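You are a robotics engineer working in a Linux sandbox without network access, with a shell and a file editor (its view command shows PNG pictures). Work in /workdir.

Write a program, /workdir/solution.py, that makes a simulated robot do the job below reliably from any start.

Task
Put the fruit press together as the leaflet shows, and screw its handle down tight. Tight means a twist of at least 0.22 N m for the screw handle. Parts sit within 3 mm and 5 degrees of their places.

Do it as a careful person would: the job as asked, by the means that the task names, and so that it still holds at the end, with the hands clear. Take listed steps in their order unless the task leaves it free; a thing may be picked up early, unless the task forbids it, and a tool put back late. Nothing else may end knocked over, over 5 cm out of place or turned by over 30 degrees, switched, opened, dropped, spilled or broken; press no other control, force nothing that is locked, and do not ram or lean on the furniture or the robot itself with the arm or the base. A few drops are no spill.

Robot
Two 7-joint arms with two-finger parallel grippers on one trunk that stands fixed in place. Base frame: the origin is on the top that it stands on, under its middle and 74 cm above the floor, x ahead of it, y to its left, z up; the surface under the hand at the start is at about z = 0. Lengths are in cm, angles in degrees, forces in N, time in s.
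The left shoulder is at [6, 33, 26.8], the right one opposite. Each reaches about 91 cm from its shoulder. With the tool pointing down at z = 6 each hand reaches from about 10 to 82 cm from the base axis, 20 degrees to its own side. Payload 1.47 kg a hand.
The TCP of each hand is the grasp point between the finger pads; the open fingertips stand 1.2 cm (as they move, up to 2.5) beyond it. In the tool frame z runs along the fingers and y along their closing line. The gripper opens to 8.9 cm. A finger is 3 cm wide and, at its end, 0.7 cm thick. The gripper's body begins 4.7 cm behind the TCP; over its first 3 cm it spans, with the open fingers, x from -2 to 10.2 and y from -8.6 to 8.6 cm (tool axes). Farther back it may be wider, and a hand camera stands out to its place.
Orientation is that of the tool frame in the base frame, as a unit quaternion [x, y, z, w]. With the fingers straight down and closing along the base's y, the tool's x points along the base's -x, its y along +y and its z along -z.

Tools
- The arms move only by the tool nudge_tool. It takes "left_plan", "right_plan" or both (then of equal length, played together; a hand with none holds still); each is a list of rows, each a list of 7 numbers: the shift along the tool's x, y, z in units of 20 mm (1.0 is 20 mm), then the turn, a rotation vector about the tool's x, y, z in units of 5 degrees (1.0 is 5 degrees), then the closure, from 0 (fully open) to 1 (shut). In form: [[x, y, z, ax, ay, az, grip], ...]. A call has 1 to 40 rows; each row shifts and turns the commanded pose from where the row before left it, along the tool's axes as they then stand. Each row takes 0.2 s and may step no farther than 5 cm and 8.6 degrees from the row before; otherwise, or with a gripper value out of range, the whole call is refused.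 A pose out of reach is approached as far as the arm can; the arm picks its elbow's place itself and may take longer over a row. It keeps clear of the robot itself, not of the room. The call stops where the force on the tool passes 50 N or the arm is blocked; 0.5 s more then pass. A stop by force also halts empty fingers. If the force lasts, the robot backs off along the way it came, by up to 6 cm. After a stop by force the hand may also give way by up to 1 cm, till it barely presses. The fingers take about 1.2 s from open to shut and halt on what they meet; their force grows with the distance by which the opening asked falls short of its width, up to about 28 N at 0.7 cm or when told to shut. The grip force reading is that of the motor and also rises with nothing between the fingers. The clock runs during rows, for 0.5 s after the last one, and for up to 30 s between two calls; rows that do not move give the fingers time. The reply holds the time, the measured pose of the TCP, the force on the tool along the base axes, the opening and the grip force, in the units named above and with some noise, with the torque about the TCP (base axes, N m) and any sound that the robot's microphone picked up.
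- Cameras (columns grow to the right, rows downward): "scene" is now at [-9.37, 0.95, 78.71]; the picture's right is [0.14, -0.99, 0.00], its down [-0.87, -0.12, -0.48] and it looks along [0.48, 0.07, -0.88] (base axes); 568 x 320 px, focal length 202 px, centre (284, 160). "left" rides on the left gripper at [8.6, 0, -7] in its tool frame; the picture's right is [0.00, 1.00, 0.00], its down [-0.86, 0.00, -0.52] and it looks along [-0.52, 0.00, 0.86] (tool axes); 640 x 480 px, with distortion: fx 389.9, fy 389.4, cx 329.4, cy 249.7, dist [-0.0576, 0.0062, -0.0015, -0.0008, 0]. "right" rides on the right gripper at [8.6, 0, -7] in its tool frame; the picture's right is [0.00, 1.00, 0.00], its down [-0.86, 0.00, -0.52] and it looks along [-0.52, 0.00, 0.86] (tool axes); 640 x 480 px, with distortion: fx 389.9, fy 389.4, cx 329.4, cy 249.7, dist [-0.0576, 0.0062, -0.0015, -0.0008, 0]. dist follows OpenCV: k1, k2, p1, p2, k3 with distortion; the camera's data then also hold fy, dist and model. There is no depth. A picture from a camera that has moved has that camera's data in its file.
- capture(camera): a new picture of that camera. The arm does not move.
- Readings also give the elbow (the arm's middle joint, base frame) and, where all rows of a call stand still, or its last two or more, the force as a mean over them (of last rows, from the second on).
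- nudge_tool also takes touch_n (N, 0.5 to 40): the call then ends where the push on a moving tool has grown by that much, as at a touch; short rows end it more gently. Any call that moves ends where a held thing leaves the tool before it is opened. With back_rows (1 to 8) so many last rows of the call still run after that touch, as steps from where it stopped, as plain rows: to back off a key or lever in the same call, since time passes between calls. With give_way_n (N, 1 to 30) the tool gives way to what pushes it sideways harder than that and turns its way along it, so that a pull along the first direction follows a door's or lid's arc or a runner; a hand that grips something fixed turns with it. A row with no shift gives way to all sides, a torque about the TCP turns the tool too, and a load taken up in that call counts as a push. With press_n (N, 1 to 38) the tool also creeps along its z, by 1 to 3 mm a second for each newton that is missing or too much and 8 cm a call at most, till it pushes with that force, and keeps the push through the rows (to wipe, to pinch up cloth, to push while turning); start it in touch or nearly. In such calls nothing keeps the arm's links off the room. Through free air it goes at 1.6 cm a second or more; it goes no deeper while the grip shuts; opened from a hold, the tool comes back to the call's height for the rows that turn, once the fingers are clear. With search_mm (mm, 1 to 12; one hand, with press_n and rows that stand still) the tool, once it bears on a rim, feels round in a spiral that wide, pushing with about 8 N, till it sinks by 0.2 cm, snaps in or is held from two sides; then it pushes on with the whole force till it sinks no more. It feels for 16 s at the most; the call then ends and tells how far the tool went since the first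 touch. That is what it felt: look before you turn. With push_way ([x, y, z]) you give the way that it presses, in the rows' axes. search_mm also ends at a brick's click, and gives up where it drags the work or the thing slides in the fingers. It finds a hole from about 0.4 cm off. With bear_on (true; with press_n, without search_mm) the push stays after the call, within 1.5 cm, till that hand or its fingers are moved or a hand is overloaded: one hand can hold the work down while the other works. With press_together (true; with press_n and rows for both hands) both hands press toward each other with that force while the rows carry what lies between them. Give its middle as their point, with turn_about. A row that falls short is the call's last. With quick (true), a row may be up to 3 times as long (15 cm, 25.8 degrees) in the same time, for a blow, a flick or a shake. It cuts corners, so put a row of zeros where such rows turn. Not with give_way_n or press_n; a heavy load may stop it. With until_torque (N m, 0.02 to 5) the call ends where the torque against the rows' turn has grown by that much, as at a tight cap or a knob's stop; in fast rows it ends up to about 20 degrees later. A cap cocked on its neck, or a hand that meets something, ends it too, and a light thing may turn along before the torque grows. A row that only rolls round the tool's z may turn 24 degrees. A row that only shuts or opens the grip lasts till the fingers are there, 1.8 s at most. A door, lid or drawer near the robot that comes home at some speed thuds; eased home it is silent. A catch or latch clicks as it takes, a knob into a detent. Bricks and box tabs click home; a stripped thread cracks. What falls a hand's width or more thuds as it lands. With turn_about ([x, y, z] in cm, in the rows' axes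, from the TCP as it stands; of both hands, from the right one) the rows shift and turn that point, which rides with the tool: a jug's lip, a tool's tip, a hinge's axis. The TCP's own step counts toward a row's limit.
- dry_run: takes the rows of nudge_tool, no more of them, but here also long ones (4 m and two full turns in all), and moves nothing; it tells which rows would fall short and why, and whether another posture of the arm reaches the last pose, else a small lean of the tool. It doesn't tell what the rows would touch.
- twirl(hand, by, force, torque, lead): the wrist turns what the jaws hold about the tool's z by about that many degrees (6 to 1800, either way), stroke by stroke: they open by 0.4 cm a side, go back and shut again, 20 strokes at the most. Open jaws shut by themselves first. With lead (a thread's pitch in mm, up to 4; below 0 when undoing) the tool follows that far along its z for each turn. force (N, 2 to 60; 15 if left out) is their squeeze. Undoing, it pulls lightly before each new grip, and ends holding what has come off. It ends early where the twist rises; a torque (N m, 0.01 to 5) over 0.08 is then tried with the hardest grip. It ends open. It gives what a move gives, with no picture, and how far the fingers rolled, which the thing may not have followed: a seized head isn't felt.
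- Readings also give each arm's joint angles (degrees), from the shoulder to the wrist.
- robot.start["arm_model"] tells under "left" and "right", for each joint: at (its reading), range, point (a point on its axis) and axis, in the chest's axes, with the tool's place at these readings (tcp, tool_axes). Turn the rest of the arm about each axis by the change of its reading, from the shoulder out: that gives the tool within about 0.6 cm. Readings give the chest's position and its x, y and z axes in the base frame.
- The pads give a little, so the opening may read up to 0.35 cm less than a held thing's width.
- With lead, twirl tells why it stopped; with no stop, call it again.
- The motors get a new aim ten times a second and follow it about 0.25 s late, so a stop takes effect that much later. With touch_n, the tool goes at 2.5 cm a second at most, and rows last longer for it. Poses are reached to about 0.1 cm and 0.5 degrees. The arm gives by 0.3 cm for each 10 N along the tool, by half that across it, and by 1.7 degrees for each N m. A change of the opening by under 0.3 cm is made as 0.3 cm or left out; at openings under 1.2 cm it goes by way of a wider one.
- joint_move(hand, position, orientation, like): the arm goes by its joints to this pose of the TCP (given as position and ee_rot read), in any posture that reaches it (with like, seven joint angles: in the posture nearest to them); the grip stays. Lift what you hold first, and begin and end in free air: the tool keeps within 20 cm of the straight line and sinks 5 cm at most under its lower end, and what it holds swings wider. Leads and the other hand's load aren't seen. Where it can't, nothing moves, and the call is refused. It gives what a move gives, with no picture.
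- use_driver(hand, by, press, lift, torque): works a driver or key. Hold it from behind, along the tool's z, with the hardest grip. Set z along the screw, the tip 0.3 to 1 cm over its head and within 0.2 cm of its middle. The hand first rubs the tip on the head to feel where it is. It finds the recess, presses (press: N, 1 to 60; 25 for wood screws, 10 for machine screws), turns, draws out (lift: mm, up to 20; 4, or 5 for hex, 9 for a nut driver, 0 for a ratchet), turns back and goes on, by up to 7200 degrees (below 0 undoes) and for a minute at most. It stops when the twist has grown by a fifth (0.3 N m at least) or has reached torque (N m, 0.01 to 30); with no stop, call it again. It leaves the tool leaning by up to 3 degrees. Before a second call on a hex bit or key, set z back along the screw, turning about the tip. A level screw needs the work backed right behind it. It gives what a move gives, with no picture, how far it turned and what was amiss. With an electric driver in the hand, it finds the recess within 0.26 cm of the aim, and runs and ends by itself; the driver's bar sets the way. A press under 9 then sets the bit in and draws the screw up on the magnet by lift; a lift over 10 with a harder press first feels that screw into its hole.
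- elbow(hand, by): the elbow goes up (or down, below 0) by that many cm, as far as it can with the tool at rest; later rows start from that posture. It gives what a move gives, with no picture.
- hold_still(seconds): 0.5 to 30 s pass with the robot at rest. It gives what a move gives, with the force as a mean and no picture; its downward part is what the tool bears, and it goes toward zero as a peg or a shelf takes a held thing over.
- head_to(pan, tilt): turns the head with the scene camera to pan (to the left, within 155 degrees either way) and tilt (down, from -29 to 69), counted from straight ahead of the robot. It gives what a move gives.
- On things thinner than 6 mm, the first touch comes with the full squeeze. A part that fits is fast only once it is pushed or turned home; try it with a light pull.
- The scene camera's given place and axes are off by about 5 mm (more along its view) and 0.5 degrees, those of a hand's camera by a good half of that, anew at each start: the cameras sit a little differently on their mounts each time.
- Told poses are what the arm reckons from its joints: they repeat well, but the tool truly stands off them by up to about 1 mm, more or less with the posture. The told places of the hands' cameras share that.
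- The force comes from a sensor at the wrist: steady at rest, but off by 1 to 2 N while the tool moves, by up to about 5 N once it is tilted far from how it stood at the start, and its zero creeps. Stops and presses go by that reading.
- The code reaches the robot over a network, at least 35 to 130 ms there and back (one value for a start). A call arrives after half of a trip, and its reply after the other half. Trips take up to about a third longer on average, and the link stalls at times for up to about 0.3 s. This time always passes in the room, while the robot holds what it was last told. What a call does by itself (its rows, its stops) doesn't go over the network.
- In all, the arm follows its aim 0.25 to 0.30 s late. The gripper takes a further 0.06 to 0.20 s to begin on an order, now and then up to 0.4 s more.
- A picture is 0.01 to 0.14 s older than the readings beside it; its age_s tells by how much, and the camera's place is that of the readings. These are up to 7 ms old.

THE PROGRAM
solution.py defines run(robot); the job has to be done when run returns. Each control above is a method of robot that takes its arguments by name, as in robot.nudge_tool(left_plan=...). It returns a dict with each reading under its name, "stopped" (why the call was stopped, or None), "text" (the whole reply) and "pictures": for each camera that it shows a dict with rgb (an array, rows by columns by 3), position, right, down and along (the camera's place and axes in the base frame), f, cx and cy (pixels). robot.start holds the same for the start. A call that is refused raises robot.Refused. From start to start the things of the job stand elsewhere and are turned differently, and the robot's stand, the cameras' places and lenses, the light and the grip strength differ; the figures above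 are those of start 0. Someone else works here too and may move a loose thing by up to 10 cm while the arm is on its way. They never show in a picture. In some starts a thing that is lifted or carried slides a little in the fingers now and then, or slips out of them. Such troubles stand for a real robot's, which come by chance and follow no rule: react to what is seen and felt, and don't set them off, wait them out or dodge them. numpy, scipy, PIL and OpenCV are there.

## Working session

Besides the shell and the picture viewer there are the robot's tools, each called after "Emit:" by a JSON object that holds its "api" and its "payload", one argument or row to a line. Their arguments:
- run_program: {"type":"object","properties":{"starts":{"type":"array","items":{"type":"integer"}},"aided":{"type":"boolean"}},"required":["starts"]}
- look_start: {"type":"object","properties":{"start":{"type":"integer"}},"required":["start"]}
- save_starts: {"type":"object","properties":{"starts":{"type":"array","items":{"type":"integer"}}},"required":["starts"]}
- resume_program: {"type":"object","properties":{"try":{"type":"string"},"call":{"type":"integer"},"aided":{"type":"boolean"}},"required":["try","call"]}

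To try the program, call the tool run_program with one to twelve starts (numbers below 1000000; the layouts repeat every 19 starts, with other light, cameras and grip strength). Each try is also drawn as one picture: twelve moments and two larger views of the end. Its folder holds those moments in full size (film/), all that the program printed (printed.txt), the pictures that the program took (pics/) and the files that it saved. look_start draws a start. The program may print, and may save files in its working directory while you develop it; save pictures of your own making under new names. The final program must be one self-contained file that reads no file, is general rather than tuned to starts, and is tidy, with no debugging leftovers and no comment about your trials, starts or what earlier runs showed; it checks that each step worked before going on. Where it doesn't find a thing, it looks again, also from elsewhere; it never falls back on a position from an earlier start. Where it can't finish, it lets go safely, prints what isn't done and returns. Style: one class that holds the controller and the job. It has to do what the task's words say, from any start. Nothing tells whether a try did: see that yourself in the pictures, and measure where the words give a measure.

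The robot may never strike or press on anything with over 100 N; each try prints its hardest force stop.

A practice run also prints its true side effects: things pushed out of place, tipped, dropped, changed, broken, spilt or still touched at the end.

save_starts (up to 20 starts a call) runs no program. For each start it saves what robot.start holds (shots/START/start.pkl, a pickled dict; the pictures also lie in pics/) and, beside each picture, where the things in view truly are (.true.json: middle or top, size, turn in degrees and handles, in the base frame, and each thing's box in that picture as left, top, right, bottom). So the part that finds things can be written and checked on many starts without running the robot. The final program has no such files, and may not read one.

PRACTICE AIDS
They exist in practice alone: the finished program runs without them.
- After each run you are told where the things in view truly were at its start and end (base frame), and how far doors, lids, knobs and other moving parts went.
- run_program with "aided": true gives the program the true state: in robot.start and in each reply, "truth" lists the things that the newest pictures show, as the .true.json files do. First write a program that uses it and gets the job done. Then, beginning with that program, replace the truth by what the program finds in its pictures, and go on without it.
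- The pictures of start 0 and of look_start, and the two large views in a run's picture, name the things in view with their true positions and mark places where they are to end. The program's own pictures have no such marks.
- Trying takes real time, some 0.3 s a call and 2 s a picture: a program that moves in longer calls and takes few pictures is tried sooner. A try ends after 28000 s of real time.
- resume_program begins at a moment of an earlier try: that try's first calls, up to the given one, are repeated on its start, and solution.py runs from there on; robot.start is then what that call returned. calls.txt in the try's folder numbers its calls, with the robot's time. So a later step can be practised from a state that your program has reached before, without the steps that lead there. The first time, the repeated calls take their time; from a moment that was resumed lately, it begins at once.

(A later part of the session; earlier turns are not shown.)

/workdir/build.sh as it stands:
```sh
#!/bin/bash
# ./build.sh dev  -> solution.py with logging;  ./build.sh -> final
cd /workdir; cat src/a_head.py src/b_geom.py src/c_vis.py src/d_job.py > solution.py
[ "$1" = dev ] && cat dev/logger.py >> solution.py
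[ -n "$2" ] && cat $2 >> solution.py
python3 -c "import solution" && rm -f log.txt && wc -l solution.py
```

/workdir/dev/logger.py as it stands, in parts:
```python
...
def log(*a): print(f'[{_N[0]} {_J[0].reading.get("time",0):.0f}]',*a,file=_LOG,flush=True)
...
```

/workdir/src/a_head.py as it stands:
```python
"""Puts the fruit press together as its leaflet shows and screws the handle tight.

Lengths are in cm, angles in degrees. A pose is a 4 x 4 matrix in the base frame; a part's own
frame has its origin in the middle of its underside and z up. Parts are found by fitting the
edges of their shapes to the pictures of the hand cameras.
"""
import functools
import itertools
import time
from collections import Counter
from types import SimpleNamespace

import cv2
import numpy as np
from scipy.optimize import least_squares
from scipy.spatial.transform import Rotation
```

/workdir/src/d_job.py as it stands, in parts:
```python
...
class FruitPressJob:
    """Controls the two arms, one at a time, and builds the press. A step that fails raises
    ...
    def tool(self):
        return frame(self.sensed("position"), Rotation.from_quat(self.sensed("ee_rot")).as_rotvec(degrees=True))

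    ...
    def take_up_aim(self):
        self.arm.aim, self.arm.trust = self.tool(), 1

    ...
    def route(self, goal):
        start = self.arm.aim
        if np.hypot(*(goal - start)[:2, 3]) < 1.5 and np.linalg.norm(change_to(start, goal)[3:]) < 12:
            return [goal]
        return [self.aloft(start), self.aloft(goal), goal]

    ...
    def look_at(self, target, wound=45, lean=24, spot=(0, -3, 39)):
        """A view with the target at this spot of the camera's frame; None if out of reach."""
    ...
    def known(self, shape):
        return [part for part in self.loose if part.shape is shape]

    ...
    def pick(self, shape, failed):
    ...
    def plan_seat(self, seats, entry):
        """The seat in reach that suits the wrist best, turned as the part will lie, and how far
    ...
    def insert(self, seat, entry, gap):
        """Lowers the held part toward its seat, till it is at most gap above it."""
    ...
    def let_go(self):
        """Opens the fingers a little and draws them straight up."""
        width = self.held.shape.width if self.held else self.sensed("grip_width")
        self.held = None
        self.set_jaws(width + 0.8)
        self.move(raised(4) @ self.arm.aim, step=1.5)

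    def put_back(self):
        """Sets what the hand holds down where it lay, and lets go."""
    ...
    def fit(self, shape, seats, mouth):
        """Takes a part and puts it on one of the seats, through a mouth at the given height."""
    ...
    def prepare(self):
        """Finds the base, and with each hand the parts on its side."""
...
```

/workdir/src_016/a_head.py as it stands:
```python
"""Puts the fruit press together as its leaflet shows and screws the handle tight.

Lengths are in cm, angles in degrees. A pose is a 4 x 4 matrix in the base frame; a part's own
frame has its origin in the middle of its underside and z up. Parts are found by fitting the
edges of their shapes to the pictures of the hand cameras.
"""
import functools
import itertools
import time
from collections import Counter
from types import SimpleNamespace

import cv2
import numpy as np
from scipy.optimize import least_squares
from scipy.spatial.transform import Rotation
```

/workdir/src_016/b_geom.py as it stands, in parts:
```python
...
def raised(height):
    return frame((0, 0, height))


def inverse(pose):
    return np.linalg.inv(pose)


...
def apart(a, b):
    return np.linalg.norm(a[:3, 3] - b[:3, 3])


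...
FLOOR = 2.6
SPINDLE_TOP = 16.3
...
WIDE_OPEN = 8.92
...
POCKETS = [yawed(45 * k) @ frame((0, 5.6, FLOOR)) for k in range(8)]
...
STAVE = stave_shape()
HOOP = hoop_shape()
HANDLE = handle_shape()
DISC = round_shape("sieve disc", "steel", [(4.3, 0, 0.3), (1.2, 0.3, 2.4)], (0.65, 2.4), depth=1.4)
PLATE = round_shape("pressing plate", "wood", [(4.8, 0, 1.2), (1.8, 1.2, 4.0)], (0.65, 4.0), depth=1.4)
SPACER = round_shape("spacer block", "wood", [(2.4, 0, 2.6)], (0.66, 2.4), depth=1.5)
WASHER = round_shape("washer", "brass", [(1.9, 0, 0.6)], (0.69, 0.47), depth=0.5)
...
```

View /tmp/m.png

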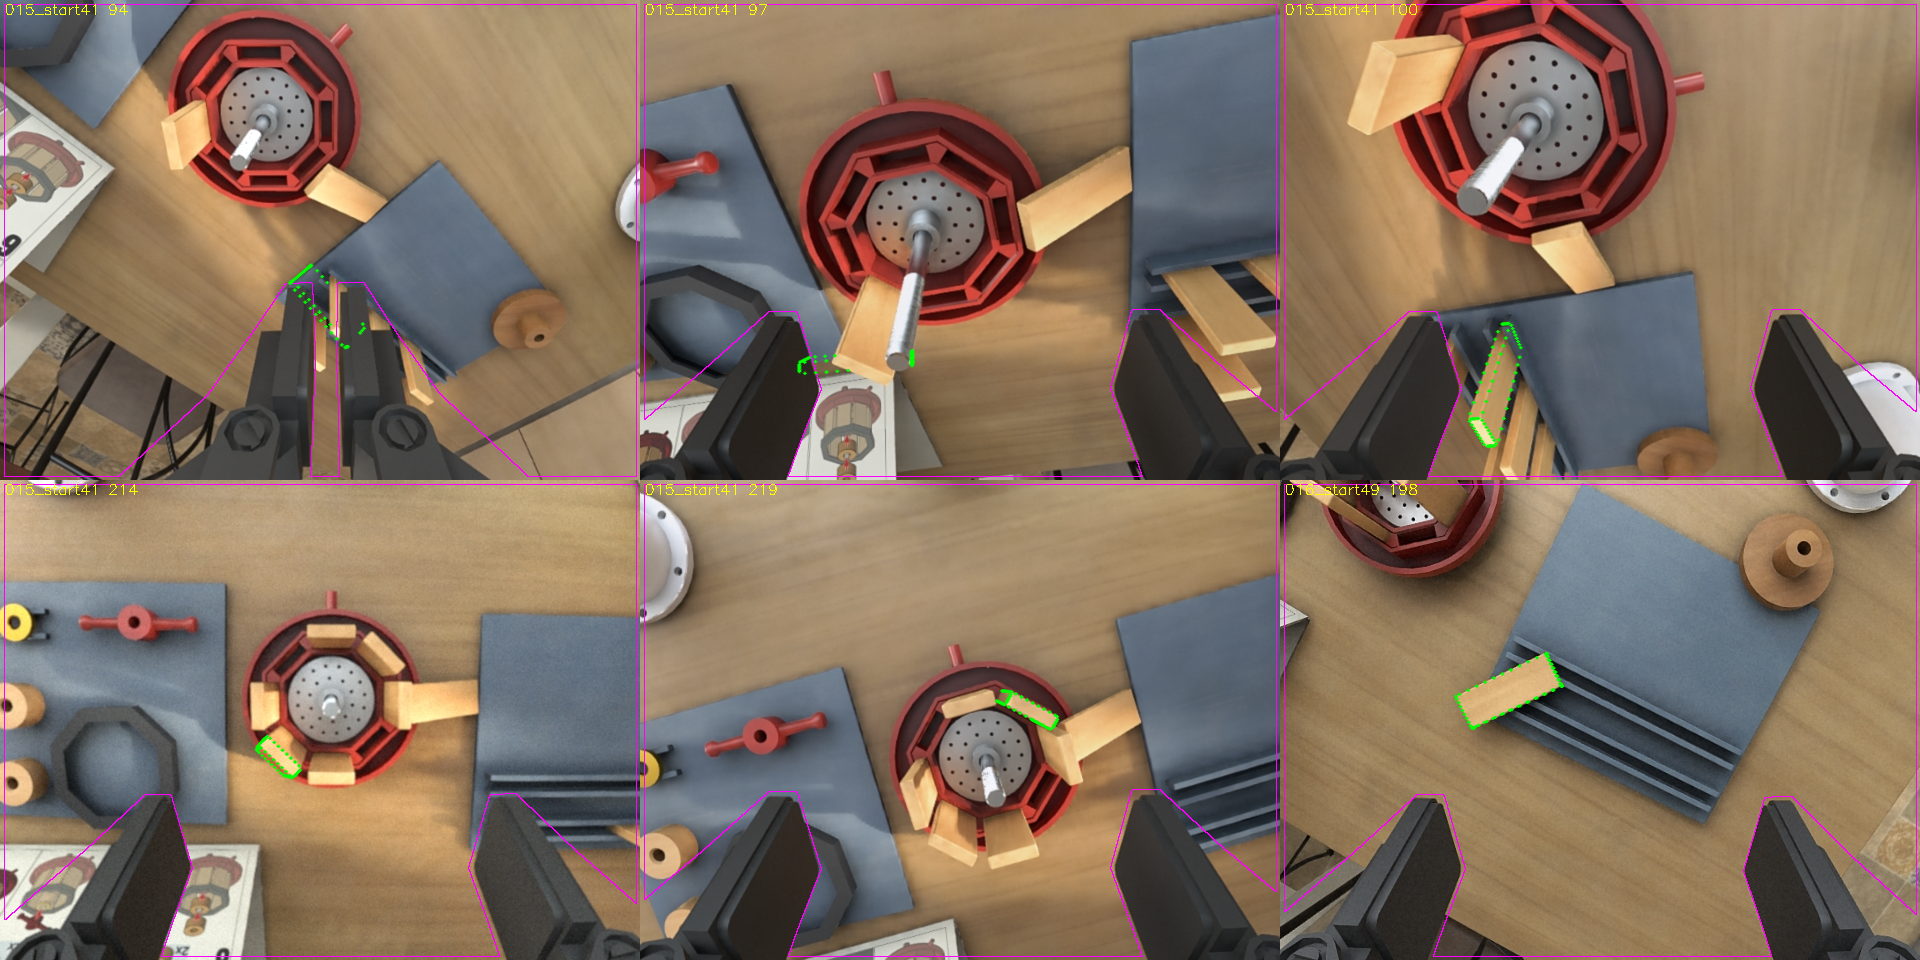

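```bash
cd /workdir && cat > dev/drop.py <<'E'

# ---- dev: let the held part go at a random row of the carry
import random
def drop_on_way(self, goal, rnd):
    rows=self.rows(self.route(goal),4.0); k=rnd.randrange(1,len(rows))
    plan=self.plan(rows[:k+3]); key=next(iter(plan))
    for r in plan[key][k:]: r[6]=float(np.clip(1-(self.held.shape.width+1.2)/WIDE_OPEN,0,1))
    if k>40-3: return
    self.reading=self.robot.nudge_tool(**plan); self.take_up_aim()
    log('DROP',self.held.shape.name,k,len(rows),self.tool()[:3,3]); self.held=None
E
cat dev/drop.py > /tmp/x.py; cat >> /tmp/x.py <<'E'
def build(self):
    rnd=random.Random(int(self.robot.start['left_position'][0]*1000+self.robot.start['pictures']['scene']['rgb'].sum()))
    self.prepare()
    def drop(shape,seats,mouth):
        try:
            self.pick(shape,[]); entry=mouth-seats[0][2,3]; seat,gap=self.plan_seat(seats,entry)
            drop_on_way(self,raised(entry+1.2)@self.arm.base@seat@inverse(self.held.pose),rnd)
            near=self.tool()[:3,3]*(1,1,0)+(0,0,3); ns=[]
            for wound,lean in ((45,24),(10,6),(130,6),(250,6)):
                if self.look_at(near,wound,lean,(0,-3,35)): ns.append(_N[0])
            log('VIEWS',shape.name,ns,near)
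        except RuntimeError as e: log('ERR',e); self.let_go()
    free=lambda: [p for p in POCKETS if all(apart(p,q.pose)>1 for q in self.fitted)]
    if rnd.random()<0.4: drop(DISC,[raised(FLOOR)],SPINDLE_TOP)
    else: self.fit(DISC,[raised(FLOOR)],SPINDLE_TOP)
    ds=rnd.sample(range(8),3)
    for i in range(8):
        if not self.known(STAVE): break
        if i in ds: drop(STAVE,free(),4.8)
        else:
            try:
                self.pick(STAVE,[]); seat,gap=self.plan_seat(free(),2.2); self.insert(seat,2.2,gap); self.let_go()
                self.fitted.append(SimpleNamespace(shape=STAVE,pose=seat))
            except RuntimeError as e: log('ERR',e); self.put_back()
    drop(PLATE,[raised(5.0)],SPINDLE_TOP); drop(HOOP,[raised(11.2)],12.8)
    for sh,z in ((SPACER,9),(SPACER,11.6),(WASHER,14.2),(HANDLE,15.8)):
        if self.known(sh): drop(sh,[raised(z)],SPINDLE_TOP)
FruitPressJob.build=build
E
./build.sh dev /tmp/x.py; cp /tmp/x.py dev/survey.py
```

```text
1227 solution.py
```

Emit:
{"api": "run_program", "payload": {
  "starts": [57,58,59,60,62,64,66,68],
  "aided": true
}}

```text
start 57: the program ran to its end; ended at 510 s after 376 calls; force stops 1, the hardest at 50 N; side effects: fp sieve was dropped, not set down; fp handle was dropped, not set down; fp washer was dropped, not set down; fp hoop was dropped, not set down; fp plate was dropped, not set down; picture: runs/017_start57/film.png
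truly, at the start (base frame, cm): fruit press base middle [33.1, 7.4, 8.2], turned -91.0 degrees; basket stave middle [40.2, 44.7, 5.8], turned -86.0 degrees; basket stave middle [40.7, 38.2, 5.8], turned -86.0 degrees; basket stave middle [41.1, 31.6, 5.8], turned -86.0 degrees; basket stave middle [41.6, 25.0, 5.8], turned -86.0 degrees; basket stave middle [45.2, 45.1, 5.8], turned -86.0 degrees; basket stave middle [45.7, 38.5, 5.8], turned -86.0 degrees; basket stave middle [46.1, 31.9, 5.8], turned -86.0 degrees; basket stave middle [46.6, 25.3, 5.8], turned -86.0 degrees; basket hoop middle [39.4, -14.0, 1.7], turned -90.0 degrees; sieve disc middle [22.0, 28.4, 1.8], turned -102.0 degrees; pressing plate middle [19.9, 46.6, 2.6], turned -76.0 degrees; spacer block middle [43.1, -28.0, 2.1], turned -90.0 degrees; spacer block middle [36.0, -26.1, 2.1], turned -105.0 degrees; thrust washer middle [26.1, -27.5, 1.9], turned -90.0 degrees; screw handle middle [26.1, -14.0, 2.0], turned -90.0 degrees
truly, at the end (base frame, cm): fruit press base middle [33.1, 7.4, 8.2], turned -91.0 degrees; basket stave middle [34.5, 44.8, 2.3], turned -71.0 degrees; basket stave middle [40.3, 38.1, 5.8], turned -86.0 degrees; basket stave middle [37.9, 3.3, 7.6], turned -136.0 degrees; basket stave middle [41.7, 25.1, 5.8], turned -86.0 degrees; basket stave middle [50.3, 37.8, 2.0], turned 93.0 degrees; basket stave middle [55.4, 39.4, 1.6], turned 145.0 degrees; basket stave middle [47.0, 20.7, 2.5], turned 94.0 degrees; basket hoop middle [37.6, -15.5, 1.7], turned -97.0 degrees; sieve disc middle [31.8, 10.4, 5.8], turned -134.0 degrees; pressing plate middle [29.9, 18.2, 4.8], turned -146.0 degrees; spacer block middle [37.3, -6.1, 2.1], turned -80.0 degrees; spacer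 block middle [38.3, -13.4, 2.1], turned 61.0 degrees; thrust washer middle [28.9, -16.0, 1.1], turned -81.0 degrees; screw handle middle [31.8, 2.1, 6.0], turned -22.0 degrees; stave rack middle [35.9, 34.5, 1.3], turned -86.0 degrees
While putting it back, the left arm was held up on its way.
While putting it back, the left arm was held up on its way.
While putting it back, the left arm was held up on its way.
While putting it back, the left arm was held up on its way.
The press is put together and its handle is tight.

start 58: the program ran to its end; ended at 547 s after 430 calls; force stops 1, the hardest at 50 N; side effects: fp plate was dropped, not set down; fp hoop was dropped, not set down; fp handle was dropped, not set down; picture: runs/017_start58/film.png
truly, at the start (base frame, cm): fruit press base middle [26.6, 11.0, 8.2], turned -88.0 degrees; basket stave middle [34.6, 48.4, 5.8], turned -90.0 degrees; basket stave middle [34.6, 41.8, 5.8], turned -90.0 degrees; basket stave middle [34.6, 35.2, 5.8], turned -90.0 degrees; basket stave middle [34.6, 28.6, 5.8], turned -90.0 degrees; basket stave middle [39.6, 48.4, 5.8], turned -90.0 degrees; basket stave middle [39.6, 41.8, 5.8], turned -90.0 degrees; basket stave middle [39.6, 35.2, 5.8], turned -90.0 degrees; basket stave middle [39.6, 28.6, 5.8], turned -90.0 degrees; basket hoop middle [34.4, -9.0, 1.7], turned -90.0 degrees; sieve disc middle [21.0, 26.6, 2.0], turned 89.0 degrees; pressing plate middle [19.3, 43.0, 2.8], turned 70.0 degrees; spacer block middle [38.1, -23.0, 2.1], turned -90.0 degrees; spacer block middle [29.8, -23.0, 2.1], turned -90.0 degrees; thrust washer middle [21.3, -24.2, 1.9], turned 11.0 degrees; screw handle middle [21.1, -9.0, 2.0], turned -90.0 degrees
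truly, at the end (base frame, cm): fruit press base middle [26.6, 11.0, 8.2], turned -88.0 degrees; basket stave middle [23.5, 14.9, 7.6], turned -133.0 degrees; basket stave middle [33.1, 11.2, 7.6], turned -88.0 degrees; basket stave middle [31.6, 7.2, 7.6], turned -134.0 degrees; basket stave middle [27.7, 5.5, 7.6], turned -178.0 degrees; basket stave middle [39.6, 48.9, 5.8], turned -91.0 degrees; basket stave middle [39.6, 44.2, 5.8], turned -90.0 degrees; basket stave middle [39.2, 35.3, 5.8], turned -90.0 degrees; basket stave middle [30.9, 26.9, 1.3], turned 178.0 degrees; basket hoop middle [32.5, -11.3, 1.7], turned -82.0 degrees; pressing plate middle [27.5, 10.9, 7.0], turned 34.0 degrees; spacer block middle [38.0, -23.0, 2.1], turned -90.0 degrees; spacer block middle [29.6, -23.1, 2.1], turned -90.0 degrees; thrust washer middle [21.2, -24.1, 1.9], turned 11.0 degrees; screw handle middle [23.7, -1.2, 2.0], turned -54.0 degrees; stave rack middle [29.6, 38.5, 1.3], turned -90.0 degrees
Trying again, since the sieve disc slipped out of the fingers.
While putting it back, the left arm was held up on its way.
The press is put together and its handle is tight.

start 59: the program ran to its end; ended at 457 s after 307 calls; force stops 0; side effects: fp washer was dropped, not set down; fp plate was dropped, not set down; fp handle was dropped, not set down; fp hoop was dropped, not set down; picture: runs/017_start59/film.png
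truly, at the start (base frame, cm): fruit press base middle [31.4, 2.0, 8.2], turned -90.0 degrees; basket stave middle [41.2, 39.3, 5.8], turned -88.0 degrees; basket stave middle [41.5, 32.7, 5.8], turned -88.0 degrees; basket stave middle [41.8, 26.1, 5.8], turned -88.0 degrees; basket stave middle [42.0, 19.5, 5.8], turned -88.0 degrees; basket stave middle [46.2, 39.5, 5.8], turned -88.0 degrees; basket stave middle [46.5, 32.9, 5.8], turned -88.0 degrees; basket stave middle [46.8, 26.3, 5.8], turned -88.0 degrees; basket stave middle [47.0, 19.7, 5.8], turned -88.0 degrees; basket hoop middle [40.1, -18.3, 1.7], turned 169.0 degrees; sieve disc middle [28.2, 20.2, 2.0], turned -68.0 degrees; pressing plate middle [29.6, 38.1, 2.8], turned 83.0 degrees; spacer block middle [43.5, -30.8, 2.1], turned 2.0 degrees; spacer block middle [34.8, -33.0, 2.1], turned -90.0 degrees; thrust washer middle [26.1, -32.5, 1.9], turned -90.0 degrees; screw handle middle [26.1, -19.0, 2.0], turned -90.0 degrees
truly, at the end (base frame, cm): fruit press base middle [31.4, 2.0, 8.2], turned -90.0 degrees; basket stave middle [28.4, 6.0, 7.6], turned -135.0 degrees; basket stave middle [42.7, 32.7, 5.8], turned -87.0 degrees; basket stave middle [36.3, -1.9, 7.6], turned -135.0 degrees; basket stave middle [50.2, 6.5, 0.5], turned 19.0 degrees; basket stave middle [32.4, -3.6, 7.6], turned -180.0 degrees; basket stave middle [46.9, 25.7, 5.8], turned -87.0 degrees; basket stave middle [48.4, 26.4, 5.8], turned -88.0 degrees; basket stave middle [48.2, 19.7, 5.8], turned -88.0 degrees; basket hoop middle [35.1, -4.5, 4.2], turned 177.0 degrees; sieve disc middle [32.3, 2.0, 3.8], turned -66.0 degrees; pressing plate middle [30.9, 29.3, 2.8], turned 83.0 degrees; spacer block middle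 [36.8, -11.0, 3.0], turned 24.0 degrees; spacer block middle [39.7, -19.2, 3.2], turned -24.0 degrees; thrust washer middle [33.2, -15.6, 1.1], turned 41.0 degrees; screw handle middle [27.9, -17.4, 2.0], turned -55.0 degrees
The press is put together and its handle is tight.

start 60: the program ran to its end; ended at 572 s after 376 calls; force stops 0; side effects: fp sieve was dropped, not set down; fp hoop was dropped, not set down; fp plate was dropped, not set down; fp handle was dropped, not set down; fp washer was dropped, not set down; picture: runs/017_start60/film.png
truly, at the start (base frame, cm): fruit press base middle [32.4, -4.2, 8.2], turned -88.0 degrees; basket stave middle [41.4, 35.6, 5.8], turned -89.0 degrees; basket stave middle [41.6, 29.0, 5.8], turned -89.0 degrees; basket stave middle [41.7, 22.4, 5.8], turned -89.0 degrees; basket stave middle [41.8, 15.8, 5.8], turned -89.0 degrees; basket stave middle [46.4, 35.7, 5.8], turned -89.0 degrees; basket stave middle [46.5, 29.1, 5.8], turned -89.0 degrees; basket stave middle [46.7, 22.5, 5.8], turned -89.0 degrees; basket stave middle [46.8, 15.9, 5.8], turned -89.0 degrees; basket hoop middle [41.3, -27.3, 1.7], turned -87.0 degrees; sieve disc middle [30.8, 18.7, 2.0], turned -89.0 degrees; pressing plate middle [27.7, 37.3, 2.8], turned 145.0 degrees; spacer block middle [43.1, -38.0, 2.1], turned -90.0 degrees; spacer block middle [34.8, -38.0, 2.1], turned -90.0 degrees; thrust washer middle [26.1, -37.5, 1.9], turned -90.0 degrees; screw handle middle [26.1, -24.0, 2.0], turned -90.0 degrees
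truly, at the end (base frame, cm): fruit press base middle [32.4, -4.2, 8.2], turned -88.0 degrees; basket stave middle [41.2, 45.2, 1.8], turned -3.0 degrees; basket stave middle [41.4, 35.7, 4.0], turned -89.0 degrees; basket stave middle [41.6, 28.0, 4.8], turned -90.0 degrees; basket stave middle [41.8, 21.1, 4.9], turned -90.0 degrees; basket stave middle [56.0, 22.2, 0.5], turned 56.0 degrees; basket stave middle [46.4, 36.9, 2.6], turned 82.0 degrees; basket stave middle [37.4, -8.0, 7.6], turned -133.0 degrees; basket stave middle [46.7, 22.3, 2.6], turned 4.0 degrees; basket hoop middle [40.5, -18.5, 1.7], turned -90.0 degrees; sieve disc middle [30.2, 10.2, 1.2], turned 53.0 degrees; pressing plate middle [29.4, 23.5, 2.8], turned 130.0 degrees; spacer block middle [44.4, -38.0, 2.1], turned -90.0 degrees; spacer block middle [28.9, -20.2, 2.1], turned 18.0 degrees; thrust washer middle [29.8, -15.1, 1.0], turned 46.0 degrees; screw handle middle [27.9, -13.4, 2.0], turned -33.0 degrees
While putting it back, the left arm was held up on its way.
While putting it back, the left arm was held up on its way.
The press is put together and its handle is tight.

start 62: the program ran to its end; ended at 716 s after 429 calls; force stops 0; side effects: fp plate is still touched; fp washer was dropped, not set down; fp plate was dropped, not set down; fp hoop was dropped, not set down; fp handle was dropped, not set down; picture: runs/017_start62/film.png
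truly, at the start (base frame, cm): fruit press base middle [21.4, 22.0, 8.2], turned -90.0 degrees; basket stave middle [29.9, 60.1, 5.8], turned -86.0 degrees; basket stave middle [30.3, 53.5, 5.8], turned -86.0 degrees; basket stave middle [30.8, 46.9, 5.8], turned -86.0 degrees; basket stave middle [31.2, 40.3, 5.8], turned -86.0 degrees; basket stave middle [34.9, 60.4, 5.8], turned -86.0 degrees; basket stave middle [35.3, 53.8, 5.8], turned -86.0 degrees; basket stave middle [35.8, 47.2, 5.8], turned -86.0 degrees; basket stave middle [36.2, 40.6, 5.8], turned -86.0 degrees; basket hoop middle [28.5, 4.0, 1.7], turned -13.0 degrees; spacer block middle [33.1, -13.0, 2.1], turned -90.0 degrees; spacer block middle [23.3, -13.2, 2.1], turned 134.0 degrees; thrust washer middle [16.1, -12.5, 1.9], turned -90.0 degrees; screw handle middle [16.1, 1.0, 2.0], turned -90.0 degrees; stave rack middle [25.6, 49.9, 1.3], turned -86.0 degrees; fruit press leaflet middle [50.7, -9.3, 13.3], turned -92.0 degrees
truly, at the end (base frame, cm): fruit press base middle [21.4, 22.0, 8.2], turned -90.0 degrees; basket stave middle [29.9, 60.2, 5.8], turned -85.0 degrees; basket stave middle [30.3, 53.5, 5.8], turned -86.0 degrees; basket stave middle [27.8, 21.8, 7.7], turned -90.0 degrees; basket stave middle [23.1, 32.5, 3.0], turned 135.0 degrees; basket stave middle [22.5, 16.6, 7.7], turned 180.0 degrees; basket stave middle [33.9, 40.5, 2.6], turned 124.0 degrees; basket stave middle [26.3, 18.0, 7.6], turned -135.0 degrees; basket stave middle [29.3, 35.5, 1.2], turned 46.0 degrees; basket hoop middle [23.0, 21.2, 9.4], turned 41.0 degrees; sieve disc middle [22.2, 22.0, 3.8], turned 70.0 degrees; pressing plate middle [17.0, 34.3, 3.2], turned -112.0 degrees; spacer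 block middle [31.0, -6.4, 2.1], turned -124.0 degrees; spacer block middle [23.5, -12.0, 2.1], turned 128.0 degrees; thrust washer middle [18.7, 8.5, 1.1], turned -39.0 degrees; screw handle middle [15.1, 1.0, 2.0], turned -97.0 degrees
The press is put together and its handle is tight.

start 64: the program ran to its end; ended at 717 s after 415 calls; force stops 0; side effects: fp handle was dropped, not set down; fp washer was dropped, not set down; fp plate was dropped, not set down; picture: runs/017_start64/film.png
truly, at the start (base frame, cm): fruit press base middle [32.7, 10.1, 8.2], turned -91.0 degrees; basket stave middle [42.5, 51.4, 5.8], turned -94.0 degrees; basket stave middle [42.0, 44.8, 5.8], turned -94.0 degrees; basket stave middle [41.4, 38.2, 5.8], turned -94.0 degrees; basket stave middle [40.9, 31.7, 5.8], turned -94.0 degrees; basket stave middle [47.4, 51.0, 5.8], turned -94.0 degrees; basket stave middle [46.9, 44.4, 5.8], turned -94.0 degrees; basket stave middle [46.4, 37.9, 5.8], turned -94.0 degrees; basket stave middle [45.9, 31.3, 5.8], turned -94.0 degrees; basket hoop middle [39.4, -9.0, 1.7], turned -90.0 degrees; sieve disc middle [35.8, 45.1, 2.0], turned 175.0 degrees; pressing plate middle [23.8, 52.7, 2.7], turned -174.0 degrees; spacer block middle [41.8, -22.0, 2.1], turned 16.0 degrees; spacer block middle [34.8, -23.0, 2.1], turned -90.0 degrees; thrust washer middle [26.1, -22.5, 1.9], turned -90.0 degrees; screw handle middle [26.1, -9.0, 2.0], turned -90.0 degrees
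truly, at the end (base frame, cm): fruit press base middle [32.7, 10.1, 8.2], turned -91.0 degrees; basket stave middle [37.3, 6.2, 7.6], turned -136.0 degrees; basket stave middle [39.2, 9.9, 7.6], turned -91.0 degrees; basket stave middle [50.3, 16.4, 0.5], turned -165.0 degrees; basket stave middle [31.0, 8.0, 5.0], turned -95.0 degrees; basket stave middle [47.4, 50.8, 5.8], turned -94.0 degrees; basket stave middle [52.5, 26.9, 0.5], turned -17.0 degrees; basket stave middle [46.4, 37.8, 5.8], turned -94.0 degrees; basket stave middle [29.9, 13.9, 7.6], turned -136.0 degrees; basket hoop middle [31.6, 7.7, 11.1], turned -90.0 degrees; sieve disc middle [35.8, 45.2, 2.0], turned 165.0 degrees; pressing plate middle [20.6, -0.6, 2.7], turned -144.0 degrees; spacer block middle [39.6, -12.3, 2.1], turned 13.0 degrees; spacer block middle [34.8, -22.9, 2.1], turned -89.0 degrees; screw handle middle [24.6, -7.6, 2.5], turned 13.0 degrees; stave rack middle [36.7, 41.9, 1.3], turned -94.0 degrees
The press is put together and its handle is tight.

start 66: the program ran to its end; ended at 552 s after 358 calls; force stops 0; side effects: fp washer was dropped, not set down; fp handle was dropped, not set down; fp plate was dropped, not set down; picture: runs/017_start66/film.png
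truly, at the start (base frame, cm): fruit press base middle [31.5, -4.7, 8.2], turned -91.0 degrees; basket stave middle [41.6, 33.7, 5.8], turned -91.0 degrees; basket stave middle [41.4, 27.1, 5.8], turned -91.0 degrees; basket stave middle [41.2, 20.5, 5.8], turned -91.0 degrees; basket stave middle [41.1, 13.9, 5.8], turned -91.0 degrees; basket stave middle [46.6, 33.6, 5.8], turned -91.0 degrees; basket stave middle [46.4, 27.0, 5.8], turned -91.0 degrees; basket stave middle [46.2, 20.4, 5.8], turned -91.0 degrees; basket stave middle [46.1, 13.8, 5.8], turned -91.0 degrees; basket hoop middle [41.5, -24.1, 1.7], turned 100.0 degrees; sieve disc middle [34.1, 12.7, 2.0], turned -179.0 degrees; pressing plate middle [25.0, 30.4, 2.8], turned -8.0 degrees; spacer block middle [43.1, -38.0, 2.1], turned -90.0 degrees; spacer block middle [34.8, -38.0, 2.1], turned -90.0 degrees; thrust washer middle [28.5, -39.4, 1.7], turned -73.0 degrees; screw handle middle [26.1, -24.0, 2.0], turned -90.0 degrees
truly, at the end (base frame, cm): fruit press base middle [31.5, -4.7, 8.2], turned -91.0 degrees; basket stave middle [49.0, 32.8, 2.6], turned -75.0 degrees; basket stave middle [32.4, 0.9, 7.6], turned 179.0 degrees; basket stave middle [32.3, -10.3, 7.6], turned 179.0 degrees; basket stave middle [38.2, -4.7, 7.6], turned -91.0 degrees; basket stave middle [28.5, -0.7, 7.6], turned -136.0 degrees; basket stave middle [44.0, 18.6, 2.4], turned 179.0 degrees; basket stave middle [36.3, -8.7, 7.6], turned -136.0 degrees; basket stave middle [37.7, 16.8, 1.3], turned 2.0 degrees; basket hoop middle [42.5, -23.1, 1.7], turned 97.0 degrees; sieve disc middle [16.4, 17.2, 1.6], turned -7.0 degrees; pressing plate middle [29.4, 8.5, 4.3], turned -20.0 degrees; spacer block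 middle [42.5, -37.6, 2.1], turned -89.0 degrees; spacer block middle [33.3, -20.2, 2.9], turned -42.0 degrees; thrust washer middle [28.7, -32.5, 1.1], turned -8.0 degrees; screw handle middle [32.3, -7.1, 8.0], turned 11.0 degrees
The press is put together and its handle is tight.

start 68: the program ran to its end; ended at 532 s after 338 calls; force stops 0; side effects: fp plate was dropped, not set down; fp handle was dropped, not set down; fp washer was dropped, not set down; picture: runs/017_start68/film.png
truly, at the start (base frame, cm): fruit press base middle [32.7, -2.7, 8.2], turned -92.0 degrees; basket stave middle [40.3, 36.0, 5.8], turned -85.0 degrees; basket stave middle [40.8, 29.4, 5.8], turned -85.0 degrees; basket stave middle [41.4, 22.8, 5.8], turned -85.0 degrees; basket stave middle [41.9, 16.2, 5.8], turned -85.0 degrees; basket stave middle [45.3, 36.4, 5.8], turned -85.0 degrees; basket stave middle [45.8, 29.8, 5.8], turned -85.0 degrees; basket stave middle [46.3, 23.2, 5.8], turned -85.0 degrees; basket stave middle [46.9, 16.6, 5.8], turned -85.0 degrees; basket hoop middle [40.8, -21.5, 1.7], turned -80.0 degrees; sieve disc middle [26.6, 17.7, 2.0], turned 172.0 degrees; pressing plate middle [20.0, 32.6, 2.5], turned -43.0 degrees; spacer block middle [43.1, -38.0, 2.1], turned -90.0 degrees; spacer block middle [32.7, -33.4, 2.1], turned 71.0 degrees; thrust washer middle [26.1, -37.5, 1.9], turned -90.0 degrees; screw handle middle [26.1, -24.0, 2.0], turned -90.0 degrees
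truly, at the end (base frame, cm): fruit press base middle [32.7, -2.6, 8.2], turned -92.0 degrees; basket stave middle [34.7, 36.3, 2.3], turned -97.0 degrees; basket stave middle [39.2, -2.9, 7.6], turned -92.0 degrees; basket stave middle [29.8, 1.4, 7.6], turned -137.0 degrees; basket stave middle [53.2, 12.3, 0.5], turned -58.0 degrees; basket stave middle [41.7, 55.1, 0.5], turned 5.0 degrees; basket stave middle [33.4, -8.3, 7.6], turned 177.0 degrees; basket stave middle [37.4, -6.8, 7.6], turned -137.0 degrees; basket stave middle [33.8, 2.9, 7.6], turned 178.0 degrees; basket hoop middle [39.8, -23.5, 1.7], turned -73.0 degrees; sieve disc middle [33.5, -2.7, 3.8], turned -173.0 degrees; pressing plate middle [19.9, 24.2, 2.5], turned -78.0 degrees; spacer block middle [43.2, -37.8, 2.1], turned -91.0 degrees; spacer block middle [33.0, -32.6, 2.1], turned 67.0 degrees; thrust washer middle [33.6, -2.8, 5.3], turned -39.0 degrees; screw handle middle [25.9, -13.3, 1.3], turned -29.0 degrees
The press is put together and its handle is tight.
```

```bash
cd /workdir; ls; cat build.sh; wc -l src/*; ls dev runs | head -100
```

```text
build.sh
dev
pics
runs
shots
solution.py
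src
src_016
start0
#!/bin/bash
# ./build.sh dev  -> solution.py with logging;  ./build.sh -> final
cd /workdir; cat src/a_head.py src/b_geom.py src/c_vis.py src/d_job.py > solution.py
[ "$1" = dev ] && cat dev/logger.py >> solution.py
[ -n "$2" ] && cat $2 >> solution.py
python3 -c "import solution" && rm -f log.txt && wc -l solution.py
   17 src/a_head.py
  238 src/b_geom.py
  267 src/c_vis.py
  605 src/d_job.py
 1127 total
dev:
askew.py
base.py
base2.py
close.pkl
corr.pkl
ctx.sh
drop.py
e1.py
e2.py
e3.py
e4.py
e5.py
e6.py
kin.py
lg.sh
lib.py
logger.py
mont.py
mot.py
survey.py
t_ask.py
t_b2.py
t_b3.py
t_b4.py
t_b5.py
t_base.py
t_cal.py
t_close.py
t_dims.py
t_find.py
t_hoop.py
t_p1.py
t_rack.py
t_s.py
t_ver.py
t_x.py
vis.py

runs:
002_start0
003_start0
004_start3
005_start3
006_start3
007_start3
008_start0
008_start11
008_start18
008_start5
008_start7
008_start9
009_start5
010_start0
010_start11
010_start18
010_start7
010_start9
011_start0
012_start20
012_start24
012_start26
012_start28
012_start30
012_start34
012_start35
012_start37
013_start24
014_start20
014_start21
014_start22
014_start23
014_start24
014_start34
014_start35
014_start37
015_start20
015_start37
015_start40
015_start41
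015_start42
015_start43
015_start44
015_start45
015_start46
015_start47
016_start43
016_start48
016_start49
016_start50
016_start51
016_start52
016_start53
016_start54
016_start55
016_start56
017_start57
017_start58
017_start59
017_start60
```

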